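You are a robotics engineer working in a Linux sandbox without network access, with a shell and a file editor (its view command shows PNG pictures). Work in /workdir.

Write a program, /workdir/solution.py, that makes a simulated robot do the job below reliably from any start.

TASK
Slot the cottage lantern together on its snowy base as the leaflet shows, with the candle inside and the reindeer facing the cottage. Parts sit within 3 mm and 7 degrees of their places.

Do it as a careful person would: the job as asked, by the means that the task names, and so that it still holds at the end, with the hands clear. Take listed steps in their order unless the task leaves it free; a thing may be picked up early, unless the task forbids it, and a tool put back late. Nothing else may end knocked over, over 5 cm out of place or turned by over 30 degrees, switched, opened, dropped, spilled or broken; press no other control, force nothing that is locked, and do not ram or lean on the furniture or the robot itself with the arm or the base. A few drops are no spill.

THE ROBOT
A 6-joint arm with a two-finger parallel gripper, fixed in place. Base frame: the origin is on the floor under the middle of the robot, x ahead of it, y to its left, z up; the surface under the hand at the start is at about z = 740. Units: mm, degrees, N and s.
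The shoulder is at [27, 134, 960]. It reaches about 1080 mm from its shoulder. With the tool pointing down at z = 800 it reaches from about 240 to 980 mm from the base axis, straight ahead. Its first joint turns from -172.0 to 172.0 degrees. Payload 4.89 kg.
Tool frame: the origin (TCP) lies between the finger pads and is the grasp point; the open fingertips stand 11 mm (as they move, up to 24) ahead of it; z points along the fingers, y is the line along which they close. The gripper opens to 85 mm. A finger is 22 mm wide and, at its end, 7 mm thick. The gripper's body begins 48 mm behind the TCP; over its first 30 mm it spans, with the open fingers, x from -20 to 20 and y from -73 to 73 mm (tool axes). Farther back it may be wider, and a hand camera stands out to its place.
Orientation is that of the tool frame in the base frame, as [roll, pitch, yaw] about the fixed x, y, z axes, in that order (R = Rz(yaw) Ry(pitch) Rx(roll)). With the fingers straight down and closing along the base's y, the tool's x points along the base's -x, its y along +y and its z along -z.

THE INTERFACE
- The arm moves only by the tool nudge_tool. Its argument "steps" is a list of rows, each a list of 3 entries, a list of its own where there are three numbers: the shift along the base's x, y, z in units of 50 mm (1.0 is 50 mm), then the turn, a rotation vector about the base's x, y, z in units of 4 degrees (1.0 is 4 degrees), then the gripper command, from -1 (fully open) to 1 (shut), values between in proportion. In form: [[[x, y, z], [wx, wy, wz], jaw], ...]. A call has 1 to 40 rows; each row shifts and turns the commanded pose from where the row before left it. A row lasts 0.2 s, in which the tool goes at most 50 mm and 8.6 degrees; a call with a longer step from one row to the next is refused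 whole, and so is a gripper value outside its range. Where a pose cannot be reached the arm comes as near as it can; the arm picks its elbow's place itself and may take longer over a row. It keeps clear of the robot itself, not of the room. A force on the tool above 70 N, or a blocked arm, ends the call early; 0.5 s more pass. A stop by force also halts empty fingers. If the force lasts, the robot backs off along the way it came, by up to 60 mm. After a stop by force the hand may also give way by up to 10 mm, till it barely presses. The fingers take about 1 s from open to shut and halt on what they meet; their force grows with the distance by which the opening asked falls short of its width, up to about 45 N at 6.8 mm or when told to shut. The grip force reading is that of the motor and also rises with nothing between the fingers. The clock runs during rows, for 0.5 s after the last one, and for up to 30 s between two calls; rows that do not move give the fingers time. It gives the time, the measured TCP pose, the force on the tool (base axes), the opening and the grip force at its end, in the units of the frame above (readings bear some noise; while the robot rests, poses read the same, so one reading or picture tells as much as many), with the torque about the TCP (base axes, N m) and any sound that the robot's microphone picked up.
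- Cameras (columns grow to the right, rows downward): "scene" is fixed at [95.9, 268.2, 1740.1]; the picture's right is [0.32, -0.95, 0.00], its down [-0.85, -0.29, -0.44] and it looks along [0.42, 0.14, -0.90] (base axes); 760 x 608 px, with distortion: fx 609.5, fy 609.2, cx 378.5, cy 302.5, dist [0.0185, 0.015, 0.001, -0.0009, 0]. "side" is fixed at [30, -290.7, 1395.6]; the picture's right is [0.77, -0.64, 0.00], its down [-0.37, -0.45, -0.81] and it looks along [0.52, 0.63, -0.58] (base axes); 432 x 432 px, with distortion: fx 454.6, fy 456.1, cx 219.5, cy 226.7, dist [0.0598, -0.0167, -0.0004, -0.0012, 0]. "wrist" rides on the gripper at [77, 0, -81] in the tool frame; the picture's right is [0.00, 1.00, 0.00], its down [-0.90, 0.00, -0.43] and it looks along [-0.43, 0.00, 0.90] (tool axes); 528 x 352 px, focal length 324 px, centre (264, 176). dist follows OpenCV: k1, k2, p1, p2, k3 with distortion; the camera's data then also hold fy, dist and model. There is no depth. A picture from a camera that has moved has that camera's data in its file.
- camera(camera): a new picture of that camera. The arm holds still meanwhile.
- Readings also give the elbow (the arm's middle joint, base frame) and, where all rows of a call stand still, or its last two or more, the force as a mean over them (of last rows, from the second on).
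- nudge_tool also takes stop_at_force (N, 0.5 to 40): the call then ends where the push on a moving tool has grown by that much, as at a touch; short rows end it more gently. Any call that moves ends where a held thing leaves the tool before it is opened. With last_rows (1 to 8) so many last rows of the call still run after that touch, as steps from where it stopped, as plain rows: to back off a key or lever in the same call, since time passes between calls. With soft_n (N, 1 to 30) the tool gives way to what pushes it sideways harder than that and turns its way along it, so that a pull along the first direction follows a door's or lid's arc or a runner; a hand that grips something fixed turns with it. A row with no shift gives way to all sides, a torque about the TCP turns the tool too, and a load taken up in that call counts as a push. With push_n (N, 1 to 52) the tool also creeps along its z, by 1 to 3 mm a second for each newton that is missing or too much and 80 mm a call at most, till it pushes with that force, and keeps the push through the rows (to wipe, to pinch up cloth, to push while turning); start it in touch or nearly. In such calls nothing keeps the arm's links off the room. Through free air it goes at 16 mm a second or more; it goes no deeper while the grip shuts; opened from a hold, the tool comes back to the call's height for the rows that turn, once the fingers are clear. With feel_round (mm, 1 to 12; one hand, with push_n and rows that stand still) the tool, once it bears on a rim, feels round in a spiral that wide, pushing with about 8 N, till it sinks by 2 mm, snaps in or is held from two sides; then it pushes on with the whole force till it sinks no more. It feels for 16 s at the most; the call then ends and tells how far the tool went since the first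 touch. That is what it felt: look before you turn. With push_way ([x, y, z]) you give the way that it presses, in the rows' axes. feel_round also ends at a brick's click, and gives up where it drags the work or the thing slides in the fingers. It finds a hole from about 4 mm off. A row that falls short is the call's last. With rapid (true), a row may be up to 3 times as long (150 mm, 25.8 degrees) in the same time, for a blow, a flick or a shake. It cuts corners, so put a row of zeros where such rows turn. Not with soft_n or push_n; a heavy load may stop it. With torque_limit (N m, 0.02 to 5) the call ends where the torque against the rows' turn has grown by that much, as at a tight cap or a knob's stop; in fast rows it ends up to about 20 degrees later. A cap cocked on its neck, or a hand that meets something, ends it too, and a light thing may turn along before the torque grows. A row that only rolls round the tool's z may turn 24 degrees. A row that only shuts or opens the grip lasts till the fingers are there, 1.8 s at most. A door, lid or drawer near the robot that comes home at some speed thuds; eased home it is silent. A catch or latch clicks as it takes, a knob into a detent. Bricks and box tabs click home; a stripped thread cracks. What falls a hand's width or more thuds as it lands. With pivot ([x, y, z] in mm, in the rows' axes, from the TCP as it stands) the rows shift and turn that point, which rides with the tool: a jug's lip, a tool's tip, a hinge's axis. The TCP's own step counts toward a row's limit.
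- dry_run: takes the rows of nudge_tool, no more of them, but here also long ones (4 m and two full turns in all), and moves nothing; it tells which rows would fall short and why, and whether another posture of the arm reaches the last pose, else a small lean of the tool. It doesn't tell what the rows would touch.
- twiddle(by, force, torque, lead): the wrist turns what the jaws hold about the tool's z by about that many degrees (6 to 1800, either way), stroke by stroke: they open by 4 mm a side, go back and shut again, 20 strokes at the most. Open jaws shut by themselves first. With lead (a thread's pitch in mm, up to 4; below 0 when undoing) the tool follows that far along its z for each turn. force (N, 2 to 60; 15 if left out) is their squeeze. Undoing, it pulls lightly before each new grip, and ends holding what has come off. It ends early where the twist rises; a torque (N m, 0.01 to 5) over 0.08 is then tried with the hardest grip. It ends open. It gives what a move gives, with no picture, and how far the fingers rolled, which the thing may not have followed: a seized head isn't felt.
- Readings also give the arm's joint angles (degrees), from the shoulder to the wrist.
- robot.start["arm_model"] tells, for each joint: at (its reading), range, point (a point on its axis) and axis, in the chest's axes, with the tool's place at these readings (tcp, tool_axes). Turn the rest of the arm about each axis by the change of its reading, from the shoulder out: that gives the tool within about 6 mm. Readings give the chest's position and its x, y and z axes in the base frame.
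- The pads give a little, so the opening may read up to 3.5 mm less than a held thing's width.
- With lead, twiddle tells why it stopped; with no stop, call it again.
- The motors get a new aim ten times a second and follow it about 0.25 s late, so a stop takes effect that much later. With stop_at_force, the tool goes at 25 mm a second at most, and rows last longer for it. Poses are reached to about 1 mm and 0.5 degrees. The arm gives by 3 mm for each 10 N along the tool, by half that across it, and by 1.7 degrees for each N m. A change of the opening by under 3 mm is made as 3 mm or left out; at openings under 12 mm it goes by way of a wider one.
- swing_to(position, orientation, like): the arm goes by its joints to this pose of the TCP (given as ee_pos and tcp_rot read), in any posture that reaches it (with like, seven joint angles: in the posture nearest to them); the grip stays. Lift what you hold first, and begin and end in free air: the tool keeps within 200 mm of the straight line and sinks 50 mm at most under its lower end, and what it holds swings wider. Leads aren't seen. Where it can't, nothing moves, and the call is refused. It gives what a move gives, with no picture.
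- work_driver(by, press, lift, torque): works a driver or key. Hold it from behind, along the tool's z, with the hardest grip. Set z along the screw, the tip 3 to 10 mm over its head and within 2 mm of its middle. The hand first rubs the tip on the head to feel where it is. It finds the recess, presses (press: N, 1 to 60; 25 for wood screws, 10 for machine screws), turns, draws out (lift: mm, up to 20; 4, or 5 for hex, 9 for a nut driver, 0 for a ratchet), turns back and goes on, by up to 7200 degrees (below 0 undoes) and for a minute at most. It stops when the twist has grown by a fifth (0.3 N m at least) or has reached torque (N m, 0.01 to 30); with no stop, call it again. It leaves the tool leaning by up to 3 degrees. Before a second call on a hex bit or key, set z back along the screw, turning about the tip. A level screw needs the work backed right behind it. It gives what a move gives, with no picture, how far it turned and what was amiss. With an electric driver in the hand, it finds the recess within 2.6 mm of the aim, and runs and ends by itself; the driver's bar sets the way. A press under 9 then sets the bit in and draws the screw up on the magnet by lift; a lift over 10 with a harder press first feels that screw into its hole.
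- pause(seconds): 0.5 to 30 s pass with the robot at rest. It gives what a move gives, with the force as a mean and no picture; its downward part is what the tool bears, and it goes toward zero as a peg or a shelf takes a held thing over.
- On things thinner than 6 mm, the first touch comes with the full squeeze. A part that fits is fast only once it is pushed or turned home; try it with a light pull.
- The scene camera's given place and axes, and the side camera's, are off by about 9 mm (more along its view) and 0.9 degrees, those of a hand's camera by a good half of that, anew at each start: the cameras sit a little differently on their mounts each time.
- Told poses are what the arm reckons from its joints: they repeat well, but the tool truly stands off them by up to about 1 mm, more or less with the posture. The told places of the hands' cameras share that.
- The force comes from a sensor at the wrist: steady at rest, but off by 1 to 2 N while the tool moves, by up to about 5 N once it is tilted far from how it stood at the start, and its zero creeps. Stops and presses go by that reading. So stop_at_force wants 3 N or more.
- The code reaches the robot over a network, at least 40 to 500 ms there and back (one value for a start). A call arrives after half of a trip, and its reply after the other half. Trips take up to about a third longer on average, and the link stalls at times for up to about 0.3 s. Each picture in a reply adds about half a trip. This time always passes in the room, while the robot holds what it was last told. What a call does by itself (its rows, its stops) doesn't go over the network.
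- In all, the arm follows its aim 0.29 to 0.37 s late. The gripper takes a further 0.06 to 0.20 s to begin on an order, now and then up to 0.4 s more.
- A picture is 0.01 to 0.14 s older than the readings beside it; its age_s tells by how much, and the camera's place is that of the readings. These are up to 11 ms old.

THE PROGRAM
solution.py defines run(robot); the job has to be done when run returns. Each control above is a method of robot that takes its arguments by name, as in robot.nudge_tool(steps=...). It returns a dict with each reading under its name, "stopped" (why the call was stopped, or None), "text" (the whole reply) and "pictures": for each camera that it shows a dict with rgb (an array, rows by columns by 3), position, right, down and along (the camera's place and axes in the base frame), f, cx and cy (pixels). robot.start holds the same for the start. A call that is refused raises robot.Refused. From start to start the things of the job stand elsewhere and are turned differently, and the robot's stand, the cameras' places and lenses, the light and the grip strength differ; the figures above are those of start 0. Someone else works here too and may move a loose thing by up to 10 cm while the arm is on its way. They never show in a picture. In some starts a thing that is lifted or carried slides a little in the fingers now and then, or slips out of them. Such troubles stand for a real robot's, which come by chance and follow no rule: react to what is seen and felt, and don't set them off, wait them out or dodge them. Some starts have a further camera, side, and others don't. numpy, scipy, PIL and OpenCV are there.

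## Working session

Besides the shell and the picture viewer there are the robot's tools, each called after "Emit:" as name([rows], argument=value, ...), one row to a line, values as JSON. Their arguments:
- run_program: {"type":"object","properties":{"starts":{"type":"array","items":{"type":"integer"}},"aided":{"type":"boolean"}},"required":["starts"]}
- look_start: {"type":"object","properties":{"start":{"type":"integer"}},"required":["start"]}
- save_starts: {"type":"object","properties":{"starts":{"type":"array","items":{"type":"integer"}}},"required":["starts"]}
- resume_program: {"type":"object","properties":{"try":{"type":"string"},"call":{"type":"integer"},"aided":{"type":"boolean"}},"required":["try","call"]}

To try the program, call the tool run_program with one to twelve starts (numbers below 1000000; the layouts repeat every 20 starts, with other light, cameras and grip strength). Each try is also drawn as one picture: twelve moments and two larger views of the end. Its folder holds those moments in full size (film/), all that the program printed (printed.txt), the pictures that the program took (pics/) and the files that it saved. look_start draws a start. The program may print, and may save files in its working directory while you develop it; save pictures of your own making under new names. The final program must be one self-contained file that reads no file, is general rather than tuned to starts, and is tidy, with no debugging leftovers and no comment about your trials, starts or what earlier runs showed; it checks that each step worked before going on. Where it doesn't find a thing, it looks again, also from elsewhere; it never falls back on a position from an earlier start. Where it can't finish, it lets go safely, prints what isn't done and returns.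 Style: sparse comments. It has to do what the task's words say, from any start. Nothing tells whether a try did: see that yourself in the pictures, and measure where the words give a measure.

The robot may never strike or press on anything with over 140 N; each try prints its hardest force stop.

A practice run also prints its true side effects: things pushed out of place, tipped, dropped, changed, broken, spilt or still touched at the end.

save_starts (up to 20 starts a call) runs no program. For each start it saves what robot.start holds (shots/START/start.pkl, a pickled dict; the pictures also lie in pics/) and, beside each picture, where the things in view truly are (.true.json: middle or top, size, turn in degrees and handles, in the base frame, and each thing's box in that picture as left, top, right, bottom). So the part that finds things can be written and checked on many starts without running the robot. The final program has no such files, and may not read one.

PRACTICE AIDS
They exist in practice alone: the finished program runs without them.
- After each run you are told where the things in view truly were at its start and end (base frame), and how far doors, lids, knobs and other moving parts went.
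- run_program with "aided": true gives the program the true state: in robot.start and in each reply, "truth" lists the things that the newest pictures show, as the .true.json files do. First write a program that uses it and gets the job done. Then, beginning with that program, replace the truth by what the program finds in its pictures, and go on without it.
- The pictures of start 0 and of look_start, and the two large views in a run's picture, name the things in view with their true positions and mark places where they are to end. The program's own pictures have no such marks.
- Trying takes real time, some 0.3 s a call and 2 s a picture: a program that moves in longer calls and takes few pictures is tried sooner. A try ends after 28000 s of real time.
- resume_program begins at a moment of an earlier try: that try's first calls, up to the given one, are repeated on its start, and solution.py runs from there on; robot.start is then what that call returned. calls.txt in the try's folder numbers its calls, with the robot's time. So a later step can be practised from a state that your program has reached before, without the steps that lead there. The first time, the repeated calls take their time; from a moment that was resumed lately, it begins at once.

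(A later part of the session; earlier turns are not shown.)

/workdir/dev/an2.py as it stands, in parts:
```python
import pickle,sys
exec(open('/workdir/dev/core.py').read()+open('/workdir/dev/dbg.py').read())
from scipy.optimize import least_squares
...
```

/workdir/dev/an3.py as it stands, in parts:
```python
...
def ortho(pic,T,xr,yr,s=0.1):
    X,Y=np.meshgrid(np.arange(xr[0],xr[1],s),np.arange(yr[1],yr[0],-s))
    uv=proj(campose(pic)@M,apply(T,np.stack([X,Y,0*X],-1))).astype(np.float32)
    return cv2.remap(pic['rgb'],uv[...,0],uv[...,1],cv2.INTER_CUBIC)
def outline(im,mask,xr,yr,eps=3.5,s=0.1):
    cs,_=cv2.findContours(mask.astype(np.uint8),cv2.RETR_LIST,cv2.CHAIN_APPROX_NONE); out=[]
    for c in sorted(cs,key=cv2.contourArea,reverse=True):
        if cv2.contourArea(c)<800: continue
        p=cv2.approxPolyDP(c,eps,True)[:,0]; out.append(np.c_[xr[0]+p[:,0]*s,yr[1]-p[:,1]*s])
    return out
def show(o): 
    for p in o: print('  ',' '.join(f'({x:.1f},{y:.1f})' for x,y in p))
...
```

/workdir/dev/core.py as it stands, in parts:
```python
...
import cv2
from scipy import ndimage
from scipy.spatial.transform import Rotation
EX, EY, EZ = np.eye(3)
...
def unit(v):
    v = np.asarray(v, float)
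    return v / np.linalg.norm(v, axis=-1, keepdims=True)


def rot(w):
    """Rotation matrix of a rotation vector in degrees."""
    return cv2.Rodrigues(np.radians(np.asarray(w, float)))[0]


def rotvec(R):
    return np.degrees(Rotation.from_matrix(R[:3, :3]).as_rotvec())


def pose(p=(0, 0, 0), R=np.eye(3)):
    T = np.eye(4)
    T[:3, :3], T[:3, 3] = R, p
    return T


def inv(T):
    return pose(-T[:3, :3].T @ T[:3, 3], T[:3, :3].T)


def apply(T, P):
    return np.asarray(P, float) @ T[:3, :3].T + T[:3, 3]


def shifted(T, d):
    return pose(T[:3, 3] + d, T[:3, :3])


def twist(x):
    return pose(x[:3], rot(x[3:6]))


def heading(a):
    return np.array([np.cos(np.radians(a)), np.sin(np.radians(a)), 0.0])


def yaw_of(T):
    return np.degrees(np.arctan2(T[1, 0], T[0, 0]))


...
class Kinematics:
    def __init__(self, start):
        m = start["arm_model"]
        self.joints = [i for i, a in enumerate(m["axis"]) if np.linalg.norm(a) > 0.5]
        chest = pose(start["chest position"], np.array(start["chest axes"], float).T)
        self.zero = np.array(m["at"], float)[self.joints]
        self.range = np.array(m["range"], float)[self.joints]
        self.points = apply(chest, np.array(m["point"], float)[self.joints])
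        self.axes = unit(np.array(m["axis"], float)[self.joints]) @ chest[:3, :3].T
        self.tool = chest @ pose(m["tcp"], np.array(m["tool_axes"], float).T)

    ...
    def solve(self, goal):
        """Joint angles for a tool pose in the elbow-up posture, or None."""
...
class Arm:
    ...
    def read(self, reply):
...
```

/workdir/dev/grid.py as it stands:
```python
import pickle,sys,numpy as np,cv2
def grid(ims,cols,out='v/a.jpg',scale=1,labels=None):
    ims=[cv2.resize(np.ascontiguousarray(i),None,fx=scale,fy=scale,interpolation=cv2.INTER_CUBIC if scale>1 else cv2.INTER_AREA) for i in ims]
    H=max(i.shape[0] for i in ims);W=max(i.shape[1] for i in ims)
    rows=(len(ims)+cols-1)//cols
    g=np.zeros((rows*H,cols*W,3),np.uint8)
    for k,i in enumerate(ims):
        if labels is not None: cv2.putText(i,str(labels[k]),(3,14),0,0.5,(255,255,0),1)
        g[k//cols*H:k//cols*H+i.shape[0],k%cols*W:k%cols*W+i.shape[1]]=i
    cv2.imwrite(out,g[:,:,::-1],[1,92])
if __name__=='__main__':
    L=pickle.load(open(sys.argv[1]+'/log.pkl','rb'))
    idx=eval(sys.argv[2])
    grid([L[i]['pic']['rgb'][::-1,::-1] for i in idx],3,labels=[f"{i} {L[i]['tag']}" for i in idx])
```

View /workdir/v/a.jpg

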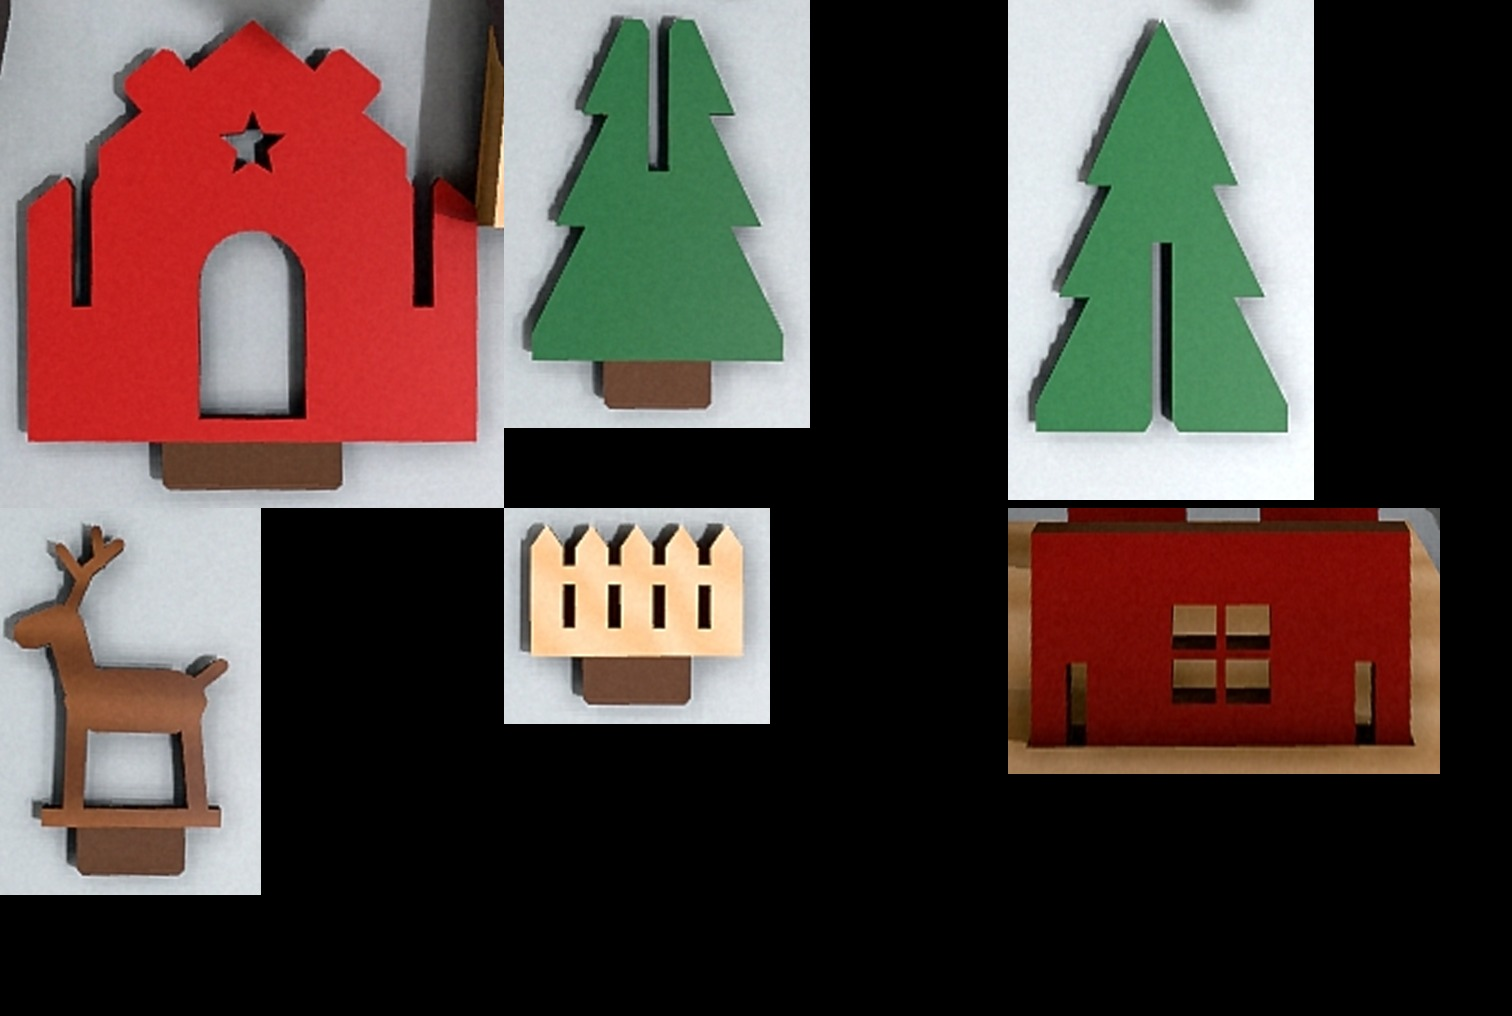

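```bash
cd /workdir && cat > dev/an4.py <<'EOF'
import sys; sys.path.insert(0,'dev')
from an3 import *
L=pickle.load(open('runs/004_start0/log.pkl','rb')); ims=[]
T=pose([400,578,759.4],rot(EZ*158)); xr=(-48,48); yr=(-54,54)
for it in range(2):
    im=ortho(L[13]['pic'],T,xr,yr); a=cv2.GaussianBlur(im.astype(np.float32),(0,0),2)
    m=(a[...,0]-a[...,2]<30)&(a[...,0]>a[...,2]+2)&(a[...,2]>100)
    n,lab,st,_=cv2.connectedComponentsWithStats(m.astype(np.uint8)); m=lab==1+st[1:,4].argmax()
    if it==0:
        (cx,cy),(w,h),an=cv2.minAreaRect(np.argwhere(m)[:,::-1].astype(np.float32)); print(w,h,an); an=(an+45)%90-45
        T=T@pose([xr[0]+cx*.1,yr[1]-cy*.1,0],rot(-EZ*an))
print(T[:3,3],yaw_of(T)); show(outline(im,m,xr,yr)); ims.append(im)
Tc=T
T2=pose([580,678,755.4],rot(EZ*-97)@rot(EX*90))@pose([0,0,2]); xr=(-55,55); yr=(-2,98)
im=ortho(L[34]['pic'],T2,xr,yr); ims.append(im); a=im.astype(float);show(outline(im,(a[...,0]-a[...,1]>60)&(a[...,1]<40),xr,yr)[1:])
Td=pose([424,715,759.4],rot(EZ*-86)); xr=(-48,48); yr=(-54,54)
for i in (22,23,25): ims.append(ortho(L[i]['pic'],Td,xr,yr))
for i in (16,17,18): ims.append(ortho(L[i]['pic'],Tc,xr,yr))
grid(ims,4,scale=0.36)
pickle.dump((Tc,Td),open('dev/roofs0.pkl','wb'))
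EOF
python3 dev/an4.py
```

```text
965.9105834960938 805.0519409179688 89.69923400878906
[399.64 578.49 759.4 ] 158.30076599121094
   (37.2,47.2) (34.3,48.2) (21.6,48.3) (20.7,47.9) (12.1,48.0) (11.0,47.2) (-16.9,47.3) (-18.0,46.9) (-22.6,47.3) (-33.7,46.8) (-36.6,47.3) (-39.8,46.7) (-40.2,-13.2) (-39.8,-36.5) (-40.3,-40.4) (-39.8,-47.7) (-36.1,-48.3) (34.4,-48.1) (36.9,-47.4) (38.8,-46.0) (39.8,-43.9) (39.9,-40.6) (38.0,-37.8) (35.2,-36.4) (39.2,-33.5) (40.1,-30.9) (39.5,-27.4) (38.1,-25.8) (35.2,-24.3) (38.6,-22.2) (39.7,-20.6) (40.1,-18.3) (39.7,-15.7) (38.4,-14.1) (35.3,-12.4) (38.6,-10.2) (39.8,-8.5) (40.2,-6.8) (38.8,-2.5) (35.1,-0.4) (38.7,1.8) (40.1,5.4) (40.0,7.2) (39.1,9.2) (36.8,11.1) (35.2,11.6) (38.5,13.7) (39.7,15.4) (40.2,17.6) (39.8,19.8) (38.5,21.9) (35.3,23.5) (39.4,26.6) (40.2,29.5) (39.7,32.3) (38.7,33.9) (35.2,35.7) (38.6,37.6) (40.1,40.5) (39.8,44.3)
   (-32.1,10.0) (-14.5,10.6) (8.1,9.5) (10.9,8.7) (11.4,5.3) (11.0,-8.8) (9.7,-9.7) (9.6,-11.6) (7.7,-13.7) (6.9,-16.0) (5.4,-17.9) (3.2,-18.8) (3.6,-19.4) (4.5,-18.8) (4.1,-20.9) (3.5,-21.0) (3.5,-20.1) (2.0,-20.0) (3.3,-21.8) (2.3,-22.2) (1.8,-21.5) (0.4,-21.3) (0.1,-22.4) (-0.8,-22.8) (-0.5,-23.6) (-1.3,-23.9) (-1.6,-24.8) (-3.3,-24.1) (-1.7,-23.0) (-1.8,-22.1) (-2.4,-21.6) (-3.6,-21.9) (-4.3,-24.9) (-2.3,-27.0) (-3.4,-27.7) (-4.4,-27.1) (-4.8,-28.4) (-6.4,-28.3) (-7.1,-29.0) (-9.5,-28.4) (-9.8,-27.7) (-8.6,-27.9) (-8.7,-27.0) (-10.6,-26.4) (-8.8,-24.3) (-7.7,-24.9) (-7.3,-24.1) (-6.3,-23.8) (-7.2,-23.3) (-7.4,-24.1) (-8.2,-24.3) (-8.0,-23.1) (-9.2,-22.3) (-10.9,-22.5) (-10.9,-23.0) (-10.0,-23.4) (-10.2,-24.0) (-11.0,-23.5) (-12.3,-23.9) (-12.2,-22.5) (-13.4,-21.9) (-14.3,-23.4) (-17.3,-22.3) (-19.8,-24.3) (-22.8,-24.1) (-23.0,-23.6) (-22.0,-22.8) (-23.6,-23.7) (-23.9,-22.9) (-23.1,-21.6) (-26.8,-15.2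) (-25.3,-13.3) (-25.7,-11.6) (-31.4,-11.1) (-32.8,-9.9) (-32.9,8.1)
   (-8.1,-29.8) (-8.2,-34.6) (-8.9,-35.1) (-23.0,-34.9) (-23.7,-33.9) (-24.0,-30.0) (-23.3,-29.4) (-11.4,-29.6) (-8.5,-29.1)
   (-23.6,33.8) (-22.9,34.4) (-8.7,34.3) (-8.5,29.6) (-10.1,29.1) (-23.2,29.3) (-23.7,29.7)
   (-28.2,-1.7) (0.8,-1.9) (0.8,13.5) (-0.3,14.2) (-23.1,14.2)
   (-12.5,34.5) (-8.8,35.3) (-2.3,35.3) (-1.4,34.7) (-1.1,26.9) (-2.4,23.8) (-10.7,23.5) (-12.9,23.9) (-13.0,33.7)
   (11.2,35.2) (11.8,34.4) (12.0,26.8) (11.2,24.3) (9.9,23.6) (0.5,23.8) (0.0,24.9) (0.4,34.2) (4.3,35.2)
   (-12.2,47.6) (-8.8,48.1) (-2.6,48.1) (-1.5,47.6) (-1.4,39.7) (-2.6,36.8) (-12.5,36.9) (-12.9,37.6) (-12.8,46.5)
   (0.6,47.5) (4.4,48.1) (11.2,48.0) (11.6,47.3) (11.7,39.2) (11.1,37.4) (9.8,36.7) (0.7,36.9) (0.2,38.0)
   (-0.2,74.2) (1.9,73.7) (4.0,72.0) (5.5,68.9) (5.5,67.4) (4.8,65.0) (3.4,63.2) (-1.2,61.9) (-3.4,62.5) (-5.2,63.9) (-6.3,65.7) (-6.6,68.3) (-5.9,70.7) (-4.7,72.1) (-2.6,73.5)
```

View /workdir/v/a.jpg

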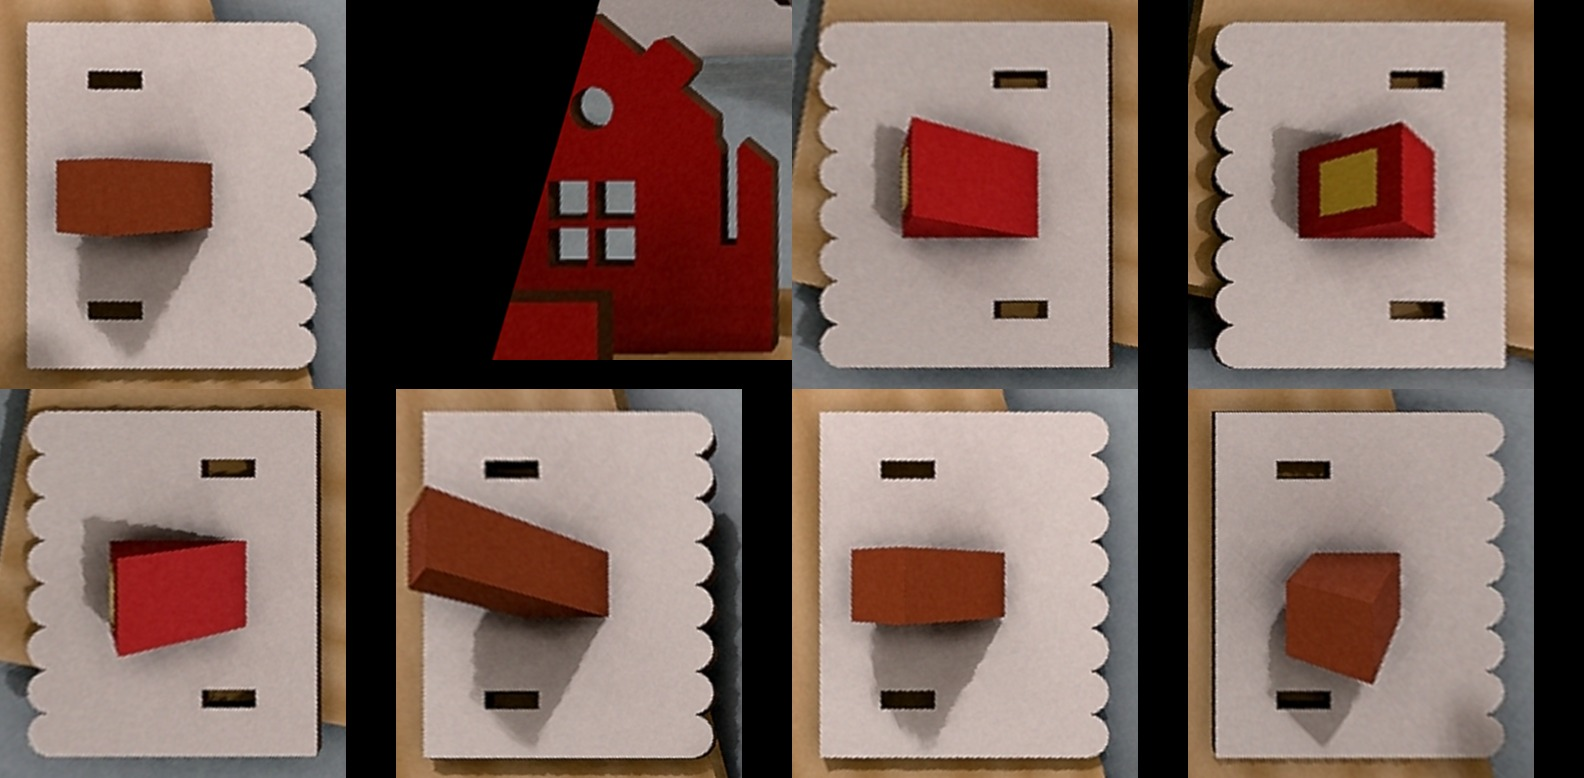

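```bash
cd /workdir && cat > dev/an5.py <<'EOF'
import sys; sys.path.insert(0,'dev')
from an3 import *
L=pickle.load(open('runs/004_start0/log.pkl','rb')); L7=pickle.load(open('runs/007_start0/log.pkl','rb'))
print({(t['name'],tuple(t['size'])) for l in L+L7 for t in l['truth'] if 'board' in t['name']})
g=lambda im:(255*(im/255.)**0.65).astype(np.uint8)
def c(l,x,y,w,h,s): return cv2.resize(g(l['pic']['rgb'][::-1,::-1][y:y+h,x:x+w]),None,fx=s,fy=s,interpolation=cv2.INTER_CUBIC)
T=pose([424,-18,755.4],rot(EZ*-90)@rot(EX*90))
ims=[g(ortho(L[45]['pic'],T,(-25,25),(-20,60),0.12))[:,:],c(L7[1],200,0,120,176,4),c(L7[0],200,30,120,176,4)]
sc=pickle.load(open('shots/10/start.pkl','rb'))['pictures']['scene']['rgb']; ims.append(cv2.resize(g(sc[80:240,640:760]),None,fx=4,fy=4,interpolation=cv2.INTER_CUBIC))
grid(ims,4,scale=0.8)
im=ortho(L[46]['pic'],pose([424,-18,789]),(-25,25),(-25,25)); print(im[250,20:480:15])
EOF
python3 dev/an5.py | tr '\n' ' '
```

```text
{('garden board', (270.0, 220.0, 15.0)), ('wall board', (270.0, 220.0, 15.0))} [[120 123 125]  [204 176 148]  [209 168 130]  [206 170 137]  [240 213 185]  [234 208 180]  [238 213 186]  [242 213 187]  [240 213 185]  [233 205 176]  [228 203 175]  [216 191 164]  [207 177 153]  [237 175 101]  [247 175  77]  [253 180  83]  [224 155  61]  [200 138  64]  [225 188 149]  [213 188 159]  [224 198 172]  [229 201 174]  [236 208 182]  [235 210 182]  [241 215 187]  [242 216 187]  [243 216 188]  [199 168 135]  [192 153 112]  [192 151 107]  [199 154 108]] 
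```

View /workdir/v/a.jpg

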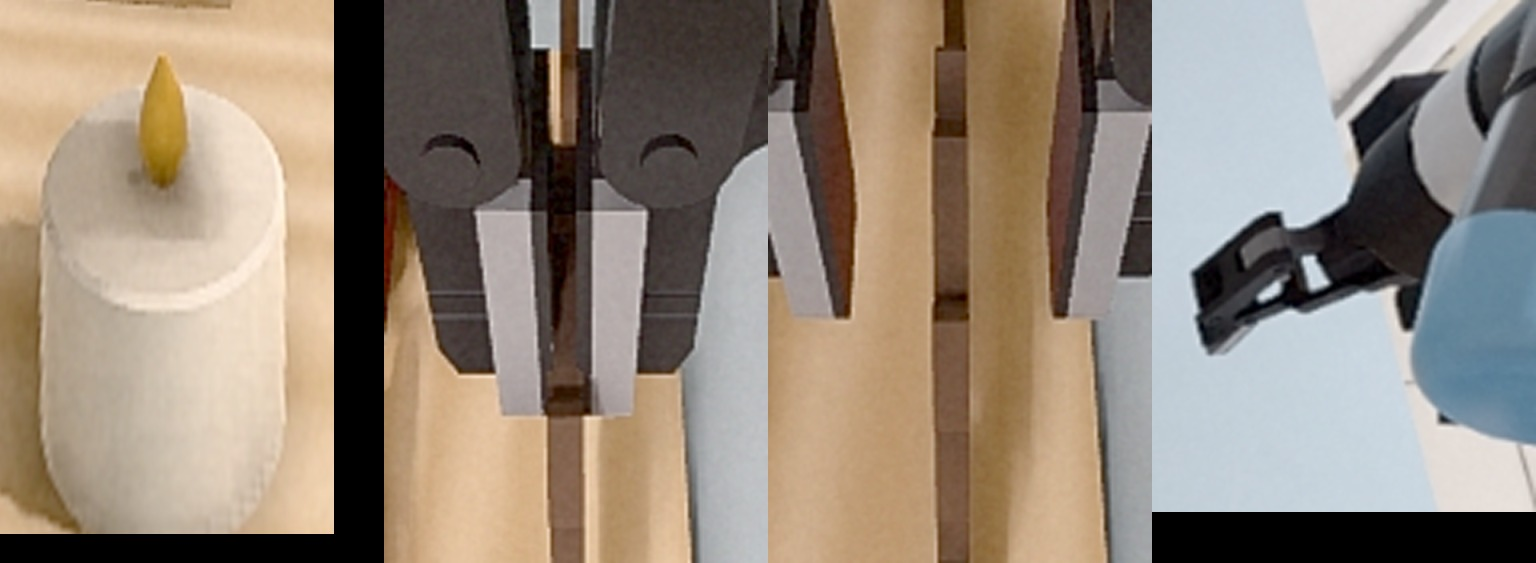

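```bash
cd /workdir && cat > dev/shapes.py <<'EOF'


# ---------------------------------------------------------------- shapes

def box(x, y, w, h):
    return [(x - w / 2, y - h / 2), (x + w / 2, y - h / 2), (x + w / 2, y + h / 2), (x - w / 2, y + h / 2)]


def arc(x, y, r, a=0, b=345, step=15):
    return [tuple(np.array([x, y]) + r * heading(t)[:2]) for t in np.arange(a, b + 1, step)]


def mirrored(half):
    return half + [(-x, y) for x, y in half[::-1] if x != 0]


def panes(y, size):
    d = size / 2 + 1
    return [box(i * d, y + j * d, size, size) for i in (-1, 1) for j in (-1, 1)]


class Solid:
    """A prism: an outline and its holes in the frame's xy plane, drawn from z = lo to hi."""

    def __init__(self, loops, lo, hi, frame=np.eye(4), spacing=2.5, cell=0.25):
        self.lo, self.hi, self.frame, self.cell, self.spacing = lo, hi, frame, cell, spacing
        self.loops = [np.array(loop, float) for loop in loops]
        for i, loop in enumerate(self.loops):
            if (cv2.contourArea(loop.astype(np.float32), True) > 0) != (i == 0):
                self.loops[i] = loop[::-1]
        self.low, self.high = np.r_[self.loops[0].min(0), lo], np.r_[self.loops[0].max(0), hi]
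        self.corner = self.low[:2] - 12
        mask = np.zeros(np.ceil((self.high[:2] + 12 - self.corner) / cell).astype(int)[::-1], np.uint8)
        cv2.fillPoly(mask, [np.round((l - self.corner) / cell * 16).astype(np.int32) for l in self.loops], 1, shift=4)
        inside, outside = (cv2.distanceTransform(m, cv2.DIST_L2, 5) for m in (mask, 1 - mask))
        self.field = (outside - np.maximum(inside - 1, 0)) * cell

    def distance(self, Q):
        """Signed distance of points given in the solid's frame."""
        at = (Q[..., :2] - self.corner) / self.cell
        held = np.clip(at, 0, np.array(self.field.shape[::-1]) - 1)
        i = (held + 0.5).astype(int)
        flat = self.field[i[..., 1], i[..., 0]] + np.abs(at - held).max(-1) * self.cell
        return np.maximum(flat, np.maximum(self.lo - Q[..., 2], Q[..., 2] - self.hi))

    def hides(self, eye, Q):
        ray = Q - eye
        ray[np.abs(ray) < 1e-6] = 1e-6
        a, b = (self.low - eye) / ray, (self.high - eye) / ray
        t0, t1 = np.maximum(np.minimum(a, b).max(1), 0), np.minimum(np.maximum(a, b).min(1), 1)
        hit = t1 > t0
        if hit.any():
            t = t0[hit, None] + (t1 - t0)[hit, None] * np.linspace(0, 1, 40)
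            hit[hit] = (self.distance(eye + t[..., None] * ray[hit, None]) < -0.3).any(1)
        return hit

    def edges(self):
        """Points on the edges, as rows: place, direction, both faces' normals, rounded or not."""
        out = []
        for loop in self.loops:
            loop = np.c_[loop, np.zeros(len(loop))]
            sides = np.roll(loop, -1, 0) - loop
            normals = np.cross(unit(sides), EZ)
            for i, (p, side, n) in enumerate(zip(loop, sides, normals)):
                length = np.linalg.norm(side)
                count = max(1, round(length / self.spacing)) if length > 1.4 else 0
                for k in range(count):
                    for z, up in ((self.lo, -EZ), (self.hi, EZ)):
                        out.append(np.r_[p + side * (k + 0.5) / count + z * EZ, side / length, n, up, 0])
                count = max(2, round((self.hi - self.lo) / self.spacing))
                for k in range(count):
                    z = self.lo + (self.hi - self.lo) * (k + 0.5) / count
                    out.append(np.r_[p + z * EZ, EZ, n, normals[i - 1], n @ normals[i - 1] > 0.85])
        out = np.array(out)
        out[:, :3] = apply(self.frame, out[:, :3])
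        for k in (3, 6, 9):
            out[:, k:k + 3] = out[:, k:k + 3] @ self.frame[:3, :3].T
        return out


class Shape:
    def __init__(self, *solids, plain=()):
        """Plain solids take up room, but their edges are not looked for."""
        self.solids = solids + tuple(plain)
        self.edges = np.vstack([s.edges() for s in solids])
        self.points = np.vstack([s.edges() for s in self.solids])[:, :3]
        self.middle = (self.points.min(0) + self.points.max(0)) / 2
        self.radius = np.linalg.norm(self.points - self.middle, axis=1).max()

    def distance(self, T, P):
        return np.min([s.distance(apply(inv(T @ s.frame), P)) for s in self.solids], axis=0)


# Plates: x along the plate, z up from the shoulder that stands on the base.
UPRIGHT = pose(R=rot(EX * 90))
TAB = 11.0
PITCH = 40.0


def plate(loops, tab=0):
    parts = [Solid(loops, -2, 2, UPRIGHT)]
    if tab:
        half = [(tab / 2 - 1.2, -TAB), (tab / 2, 1.2 - TAB), (tab / 2, 0)]
        parts.append(Solid([mirrored(half)], -2, 2, UPRIGHT))
    return Shape(*parts)


GABLE = mirrored([(50, 0), (50, 51.6), (41.8, 58.5), (40.3, 56), (40.3, 30), (35.7, 30), (35.7, 56),
                  (34.2, 58.8), (34.2, 64.9), (24.5, 73), (28.2, 77.5), (28.1, 79.2), (19.2, 86.6),
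                  (17.5, 86.5), (13.8, 82), (0, 93.6)])
STAR = [tuple(np.array([0, 66]) + (7.5, 3.5)[k % 2] * heading(90 + 36 * k)[:2]) for k in range(10)]
BOUGHS = [(28, 0), (28, 6), (16, 30), (23, 30), (11, 55), (17, 55)]
PICKETS = [(x + dx, y) for x in (20, 10, 0, -10, -20)
           for dx, y in ((3.5, 20), (3.5, 24), (0, 29.3), (-3.5, 24), (-3.5, 20))][1:-1]
DEER = [(-20, 0), (20, 0), (20, 4.2), (17.2, 4.2), (15.6, 23.9), (17, 27.5), (16.4, 30.9), (21.4, 35.2),
        (20.2, 37.6), (14.2, 33.5), (8.4, 35.1), (-7.4, 35.2), (-11.6, 48.9), (-8.4, 55.9), (-1.3, 62.3),
        (-2.6, 64.2), (-5.4, 63.1), (-6.7, 66.6), (-8.9, 66.2), (-8.3, 60.4), (-10.7, 58.3), (-15.2, 63.2),
        (-17, 61.8), (-12.5, 55), (-14.6, 50.2), (-24, 46.8), (-26.1, 44.5), (-26.1, 42.1), (-24.1, 40),
        (-17.8, 40.4), (-14.6, 29), (-14.3, 23.1), (-15.2, 4.2), (-20, 4.2)]

DOOR_GABLE = plate([GABLE, [(-12, 5), (12, 5)] + arc(0, 35, 12, 0, 180), STAR], 40)
WINDOW_GABLE = plate([GABLE, arc(0, 68, 6, 0, 340, 20)] + panes(36, 11), 40)
WALL = plate([mirrored([(29.7, 30), (29.7, 2.5), (28.2, 0)][::-1]
                       + [(34.3, 30), (34.3, 2.5), (35.8, 0), (42, 0), (42, 58.6)])] + panes(31.5, 10))
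TABBED_FIR = plate([mirrored(BOUGHS + [(7.6, 76), (3.8, 76), (2.3, 73.5), (2.3, 42)])], 24)
POINTED_FIR = plate([mirrored([(2.3, 42), (2.3, 2.5), (3.8, 0)] + BOUGHS + [(0, 92)])])
REINDEER = plate([DEER, [(-10.4, 4.2), (12.7, 4.2), (11, 21), (-9.7, 21.2)]], 24)
FENCE = plate([[(-23.5, 0), (23.5, 0)] + PICKETS] + [box(x, 11.2, 3, 10) for x in (-15, -5, 5, 15)], 24)

# Roofs: origin in the middle of the top face, x toward the scalloped eave.
SHEET = [[(-40, 48), (-40, -48)] + [p for y in range(-42, 43, 12) for p in arc(34, y, 6, -90, 60, 30)] + [(34, 48)],
         box(-16, 32, 15, 5), box(-16, -32, 15, 5)]
CHIMNEY_ROOF = Shape(Solid(SHEET, -4, 0), Solid([[(11, 0), (-15, 31), (-28.8, 19.4), (-12.5, 0)]], -9, 9, UPRIGHT))
DORMER_ROOF = Shape(Solid(SHEET, -4, 0), Solid([[(17, 0), (1, 19), (-21, 0)]], -12, 12, UPRIGHT))

# The candle's origin is under its foot; those of the base and the boards are in the middle of their tops.
CANDLE = Shape(Solid([arc(0, 0, 18, 0, 350, 10)], 0, 34), plain=[Solid([arc(0, 0, 3, 0, 300, 60)], 34, 52)])
SLOTS = {"door": (-32, -14, 40.6), "window": (-32, 50, 40.6), "fir": (67, 28, 24.6),
         "deer": (62, -38, 24.6), "left": (-70, -56, 24.6), "right": (4, -56, 24.6)}
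HOUSE = np.array([-32.0, 18.0, 0.0])
RIM = [p for k, (x, y) in enumerate(((92, 62), (-92, 62), (-92, -62), (92, -62)))
       for p in arc(x, y, 10, 90 * k, 90 * k + 90, 22.5)]
BASE = Shape(Solid([RIM, arc(*HOUSE[:2], 18.7, 0, 350, 10)] + [box(x, y, n, 4.6) for x, y, n in SLOTS.values()],
                   -12, 0, spacing=3), plain=[Solid([RIM], -16, -12, spacing=12, cell=1)])
BOARD = Shape(Solid([box(0, 0, 270, 220)], -15, 0, spacing=7, cell=1))


@functools.lru_cache(None)
def hand_shape(opening):
    """The gripper with its linkage, palm, wrist and camera, in the tool frame."""
    w = opening / 2
    a = np.arccos((w - 5.5) / 57.5) - np.arctan2(44, 37)
    tip = 37 * np.sin(a) + 44 * np.cos(a) - 33
    knee = np.array([30.6 + 31.7 * np.cos(a - 0.12), -83.6 + 31.7 * np.sin(a - 0.12)])
    pad = [(w, tip), (w + 7.5, tip), (w + 7.5, tip - 38), (w, tip - 38)]
    back = [(w + 7, tip - 1), (w + 11, tip - 1), (w + 14, tip - 8), (w + 17, tip - 40), (w + 33, tip - 48),
            knee + (7, 0), knee + (0, -10), (20, -85), (8, -78), (w + 2, tip - 46), (w + 7, tip - 38)]
    link = [(w + 2, tip - 41), (w + 13, tip - 39), (24, -72), (8, -80)]
    solids = []
    for side in (1, -1):
        frame = pose(R=np.array([EY * side, EZ, EX * side]).T)
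        solids += [Solid([outline], -half, half, frame, 4, 0.5) for outline, half in ((pad, 11), (back, 12), (link, 19))]
    body = [Solid([arc(0, 0, r, 0, 345)], lo, hi, spacing=10, cell=2) for r, lo, hi in ((40, -150, -66), (55, -290, -150))]
    lens = Solid([[(30, -92), (62, -88), (101, -67), (113, -92), (75, -118), (30, -112)]], -26, 26, UPRIGHT, 6, 1)
    hand = Shape(*solids, plain=body + [lens])
    hand.solids = tuple(solids)
    return hand
EOF
cat > dev/vision.py <<'EOF'


# ---------------------------------------------------------------- seeing

def edge_field(rgb, blur):
    """Edge direction as a doubled angle, scaled by a soft measure of the contrast."""
    img = cv2.GaussianBlur(rgb, (0, 0), 0.7)
    gx, gy = (cv2.Sobel(img, cv2.CV_32F, dx, 1 - dx, scale=1 / 8) for dx in (1, 0))
    z = np.dstack([(gx * gx - gy * gy).mean(2), (2 * gx * gy).mean(2)])
    size = np.linalg.norm(z, axis=2, keepdims=True) + 1e-6
    return cv2.GaussianBlur(z / size * np.minimum(1, np.sqrt(np.sqrt(size) / 25)) * size / (size + 3), (0, 0), blur)


def sample(img, uv):
    uv = uv.astype(np.float32)
    return cv2.remap(img, uv[..., 0], uv[..., 1], cv2.INTER_LINEAR, borderMode=cv2.BORDER_CONSTANT)


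class View:
    """A wrist picture. Its true place is the told one, corrected by the mount."""

    def __init__(self, picture, tool, opening, mount):
        u, _, v = np.linalg.svd(np.array([picture["right"], picture["down"], picture["along"]], float).T)
        self.told, self.tool, self.mount = pose(picture["position"], u @ v), tool, mount
        self.rgb = np.ascontiguousarray(picture["rgb"][..., :3], np.float32)
        self.size = np.array(self.rgb.shape[1::-1])
        self.f, self.centre = picture["f"], np.array([picture["cx"], picture["cy"]]) - 0.5
        self.hand = hand_shape(int(np.clip(round(opening), 0, 85)))
        self.fields = {}

    @property
    def cam(self):
        return self.told @ self.mount

    def project(self, P):
        Q = apply(inv(self.cam), P)
        return Q[..., :2] / np.maximum(Q[..., 2:], 1) * self.f + self.centre

    def field(self, blur):
        if blur not in self.fields:
            self.fields[blur] = edge_field(self.rgb, blur)
        return self.fields[blur]

    def sees(self, P, others):
        uv, eye = self.project(P), self.cam[:3, 3]
        ok = ((uv > 3) & (uv < self.size - 4)).all(1)
        for shape, T in list(others) + [(self.hand, self.tool)]:
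            for solid in shape.solids:
                if ok.any():
                    back = inv(T @ solid.frame)
                    ok[ok] = ~solid.hides(apply(back, eye), apply(back, P[ok]))
        return ok

    def edges(self, shape, T, others):
        """The shape's edge points that show, with their normals in the picture."""
        e = shape.edges
        ray = unit(apply(inv(T), self.cam[:3, 3]) - e[:, :3])
        a, b = (ray * e[:, 6:9]).sum(1) > 0, (ray * e[:, 9:12]).sum(1) > 0
        e = e[np.where(e[:, 12] > 0, a != b, a | b) & (np.abs((ray * e[:, 3:6]).sum(1)) < 0.985)]
        e = e[self.sees(apply(T, e[:, :3]), [(shape, T)] + list(others))]
        along = self.project(apply(T, e[:, :3] + 0.2 * e[:, 3:6])) - self.project(apply(T, e[:, :3]))
        return e[:, :3], unit(along[:, ::-1] * [1, -1])

    def nearest_edge(self, uv, normals, reach):
        """For each point, the place of the likeliest edge along its normal, and whether there is one."""
        s = np.arange(-reach - 2, reach + 2.1, 0.5)
        line = uv[:, None] + s[None, :, None] * normals[:, None]
        side = (normals[:, ::-1] * [1, -1])[:, None]
        profile = sum(sample(self.rgb, np.clip(line + k * side, 0, self.size - 1)) for k in (-1, 0, 1)) / 3
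        slope = ndimage.gaussian_filter1d(profile, 1.0, axis=1, order=1) * 2
        g = np.sqrt((slope ** 2).mean(2))
        a, b, c = g[:, :-2], g[:, 1:-1], g[:, 2:]
        s = s[1:-1]
        worth = np.sqrt(b) * np.exp(-0.5 * (s / reach) ** 2) * ((b > a) & (b >= c) & (b > 3) & (np.abs(s) <= reach))
        i, rows = worth.argmax(1), np.arange(len(uv))
        a, b, c = a[rows, i], b[rows, i], c[rows, i]
        offset = s[i] + 0.25 * np.clip((a - c) / np.minimum(a - 2 * b + c, -1e-6), -1, 1)
        return uv + offset[:, None] * normals, worth[rows, i] > 0

    def slopes(self, T, P, normals):
        """Pixels along the normals for each mm and degree that the shape, or the camera, moves."""
        M = inv(self.cam) @ T
        Q = apply(M, P)
        g = self.f / Q[:, 2:] * np.c_[normals, -(normals * Q[:, :2]).sum(1) / Q[:, 2]]
        h = g @ M[:3, :3]
        return np.c_[h, np.radians(np.cross(P, h))], -np.c_[g, np.radians(np.cross(Q, g))]


class Match:
    def __init__(self, T, share=0.0, count=0):
        self.T, self.share, self.count = T, share, count


def offset_of(T):
    return np.r_[T[:3, 3], rotvec(T)]


def fit(shape, T, views, sigma, others=(), reaches=(3, 2, 1.5, 1.5), prior=None):
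    """Draws a pose onto the edges in the pictures. sigma: how far (mm, degrees) it may leave the prior."""
    prior, stiff = T if prior is None else prior, 1 / np.array(sigma, float) ** 2
    for reach in reaches:
        pairs = []
        for view in views:
            P, n = view.edges(shape, T, others)
            if len(P):
                pairs.append((view, P, n) + view.nearest_edge(view.project(apply(T, P)), n, reach))
        if not pairs:
            return Match(T)
        for _ in range(3):
            H, b, near = np.diag(stiff), -stiff * offset_of(inv(prior) @ T), []
            for view, P, n, q, found in pairs:
                r = ((q - view.project(apply(T, P))) * n).sum(1)
                J, w = view.slopes(T, P, n)[0], found / (1 + (3 * r / reach) ** 2)
                H, b = H + J.T @ (J * w[:, None]), b + J.T @ (w * r)
                near.append(found & (np.abs(r) < 0.9))
            T = T @ twist(np.linalg.solve(H, b))
    near = np.concatenate(near)
    return Match(T, near.mean(), len(near))


def hunt(shape, T, view, spans, others=(), keep=3):
    """The best poses on a grid round T; spans (mm, degrees) are in the shape's own axes."""
    P, n = view.edges(shape, T, others)
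    if len(P) < 8:
        return [T]
    pick = np.unique(np.linspace(0, len(P) - 1, 250).astype(int))
    P, n = P[pick], n[pick]
    pixels = np.sqrt((view.slopes(T, P, n)[0] ** 2).mean(0)) * np.array(spans, float)
    blur = 1.0
    while np.prod(2 * np.ceil(pixels / blur / 1.2) + 1) > 12000:
        blur *= 1.5
    axes = [np.linspace(-s, s, 2 * int(k) + 1) for s, k in zip(spans, np.ceil(pixels / blur / 1.2))]
    shifts, turns = (np.stack(np.meshgrid(*a, indexing="ij"), -1).reshape(-1, 3) for a in (axes[:3], axes[3:]))
    wanted = np.c_[n[:, 0] ** 2 - n[:, 1] ** 2, 2 * n[:, 0] * n[:, 1]]
    scores = np.array([(sample(view.field(blur), view.project(apply(T, P @ rot(w).T + shifts[:, None]))) * wanted).sum(2).mean(1)
                       for w in turns]).reshape([len(a) for a in axes[3:] + axes[:3]])
    peaks = np.flatnonzero(scores == ndimage.maximum_filter(scores, 3, mode="nearest"))
    peaks = peaks[np.argsort(-scores.ravel()[peaks])[:keep]]
    return [T @ pose(shifts[i % len(shifts)], rot(turns[i // len(shifts)])) for i in peaks]


def locate(shape, T, views, spans, sigma, others=()):
    """A grid search in the last picture, then a fit in all of them."""
    starts = hunt(shape, T, views[-1], spans, others)
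    return max((fit(shape, S, views, sigma, others, prior=T) for S in starts), key=lambda m: m.share)


def calibrate(T, views, mount):
    """Finds how the camera sits on its mount, from pictures of the base. Gives the base's pose."""
    own = [inv(v.cam) @ fit(BASE, m.T, [v], [50] * 6).T for v, m in zip(views, T)]
    grid = np.array(box(0, 0, 150, 100))
    grid = np.c_[grid, np.zeros(4)]

    def misfit(x):
        B = T[0].T @ twist(x[6:])
        parts = [apply(v.told @ twist(x[:6]) @ o, grid) - apply(B, grid) for v, o in zip(views, own)]
        return np.r_[np.ravel(parts) / 0.2, x[:6] / [5, 5, 5, 0.5, 0.5, 0.5]]

    x = optimize.least_squares(misfit, np.zeros(12), loss="soft_l1").x
    mount[:] = twist(x[:6])
    return T[0].T @ twist(x[6:])
EOF
sed -i '1s/^/import functools\n\n/; s/^from scipy import ndimage/from scipy import ndimage, optimize/' dev/core.py
cat > dev/env.py <<'EOF'
import os,sys,glob,time,json
sys.path.insert(0,'/workdir/dev')
from grid import grid
for _f in ['core','shapes','vision','finding','dbg']:
    if os.path.exists(f'/workdir/dev/{_f}.py'): exec(compile(open(f'/workdir/dev/{_f}.py').read(),_f+'.py','exec'))
def draw(view,items,others=(),scale=2,crop=None,colors=None,gamma=0.7):
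    im=cv2.resize((255*(view.rgb/255)**gamma).astype(np.uint8),None,fx=scale,fy=scale,interpolation=cv2.INTER_CUBIC); allp=[]
    for k,(sh,T) in enumerate(items):
        P,n=view.edges(sh,T,list(others)+[it for it in items if it[1] is not T])
        if not len(P): continue
        uv=view.project(apply(T,P)); q,ok=view.nearest_edge(uv,n,1.5); good=ok&(np.linalg.norm(q-uv,axis=1)<0.9); allp.append(uv)
        for p,g in zip((uv+.5)*scale-.5,good): cv2.circle(im,(int(round(p[0])),int(round(p[1]))),1 if scale>2 else 0 if scale<2 else 1,(0,255,0) if g else (0,80,255),-1)
    if crop and allp:
        c=((np.vstack(allp).min(0)+np.vstack(allp).max(0))/2*scale).astype(int); w,h=crop
        x=int(np.clip(c[0]-w//2,0,im.shape[1]-w)); y=int(np.clip(c[1]-h//2,0,im.shape[0]-h)); im=im[y:y+h,x:x+w]
    return np.ascontiguousarray(im[::-1,::-1])
EOF
cat > dev/t1.py <<'EOF'
exec(open('/workdir/dev/env.py').read())
L=pickle.load(open('runs/004_start0/log.pkl','rb')); L7=pickle.load(open('runs/007_start0/log.pkl','rb'))
M=pickle.load(open('dev/mount0.pkl','rb'))[0]; print(offset_of(M))
mount=np.eye(4)
V=[View(l['pic'],pose(l['p'],l['R']),85,mount) for l in L]
B0=pose([521,375,756],rot(EZ*-8)); t=time.time()
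ms=[locate(BASE,B0,[v],[10,10,10,0,0,2],[20]*6) for v in V[:9]]; print([(round(m.share,2),m.count) for m in ms],time.time()-t)
B=calibrate(ms,V[:9],mount); print(offset_of(mount),offset_of(B))
ims=[draw(V[3],[(BASE,B)],crop=(700,460))]
def test(name,sh,T,vs,spans,sig=[5,5,5,3,3,5],oth=()):
    t=time.time(); m=locate(sh,T,vs,spans,sig,oth); print(name,round(m.share,2),m.count,offset_of(inv(T)@m.T),round(time.time()-t,2)); return m.T
Tc,Td=pickle.load(open('dev/roofs0.pkl','rb'))
for i in (13,14,15,16,17): T=test('chim',CHIMNEY_ROOF,Tc,[V[i]],[8,8,0,0,0,8])
ims.append(draw(V[16],[(CHIMNEY_ROOF,T)],scale=3,crop=(700,460)))
for i in (22,23,25): T=test('dorm',DORMER_ROOF,Td@pose(R=rot(EZ*180)),[V[i]],[8,8,0,0,0,8])
ims.append(draw(V[23],[(DORMER_ROOF,T)],scale=3,crop=(700,460)))
W=pose([513,555,743.4],rot(EZ*-97))
for i in (33,34,35): W2=test('wall',WALL,W,[V[i]],[8,8,0,0,0,3],[5,5,.3,.3,.3,3],[(BOARD,pose([491,623,755.4],rot(EZ*-97)))])
for i in (33,34,35,36): T=test('door',DOOR_GABLE,pose([565,549,755.4],rot(EZ*-97)),[V[i]],[8,8,0,0,0,3],[5,5,.3,.3,.3,3],[(WALL,W2),(BOARD,pose([491,623,755.4],rot(EZ*-97)))])
for i in (45,46): C=test('candle',CANDLE,pose([424,-18,755.4]),[V[i]],[8,8,0,0,0,0],[5,5,.3,.3,.3,.1])
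ims.append(draw(V[45],[(CANDLE,C)],scale=4,crop=(700,460)))
for i in (0,1):
    v=View(L7[i]['pic'],L7[i]['T'],L7[i]['width'],mount); ims.append(draw(v,[(v.hand,v.tool),(DOOR_GABLE,shifted(T,[0,0,40*i]))],scale=2,crop=(700,460)))
grid(ims,2)
EOF
python3 dev/t1.py
```

```text
[-1.99 -2.75 -5.96 -0.11 -0.36  0.08]
[(np.float64(0.94), 572), (np.float64(0.93), 535), (np.float64(0.94), 503), (np.float64(0.93), 556), (np.float64(0.96), 540), (np.float64(0.91), 504), (np.float64(0.9), 555), (np.float64(0.93), 496), (np.float64(0.95), 478)] 2.360996961593628
[-1.95 -2.6  -5.71 -0.07 -0.37  0.12] [521.52 374.92 756.35   0.05  -0.03  -7.57]
chim 0.94 290 [-0.17 -0.26  0.4  -0.04  0.74 -0.04] 0.18
chim 0.91 326 [ 0.06 -0.49 -0.16 -0.09  0.52 -0.05] 0.15
chim 0.9 333 [ 0.01 -0.1   0.33  0.14  0.23 -0.07] 0.15
chim 0.94 350 [-0.14 -0.19 -0.47  0.26  0.66  0.03] 0.15
chim 0.94 286 [ 0.03 -0.38  0.16  0.02  0.65 -0.05] 0.17
dorm 0.86 373 [ 1.24 -0.24 -0.82 -0.31  0.08 -0.04] 0.15
dorm 0.93 338 [ 0.25  0.1  -0.28 -0.18  0.49  0.02] 0.16
dorm 0.91 340 [ 0.38  0.05  0.1  -0.1  -0.22  0.03] 0.16
wall 0.98 258 [-0.69  0.25  0.02  0.03 -0.04  0.14] 0.11
wall 0.98 266 [-0.78  0.19  0.18 -0.04  0.    0.24] 0.1
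wall 0.91 246 [-1.06  0.22  0.07 -0.08  0.05  0.21] 0.09
door 0.91 445 [-0.47 -0.51 -0.03 -0.33  0.    0.15] 0.09
door 0.81 332 [-0.63 -0.21  0.19 -0.1   0.03 -0.04] 0.08
door 0.9 441 [-0.56 -0.46  0.16 -0.24 -0.09  0.12] 0.1
door 0.94 371 [-0.75  0.07  0.06  0.19  0.04  0.07] 0.12
candle 0.91 78 [-0.95  0.54 -0.16  0.03 -0.04 -0.  ] 0.05
candle 0.78 36 [-0.22  0.51 -0.09 -0.    0.   -0.  ] 0.04
```

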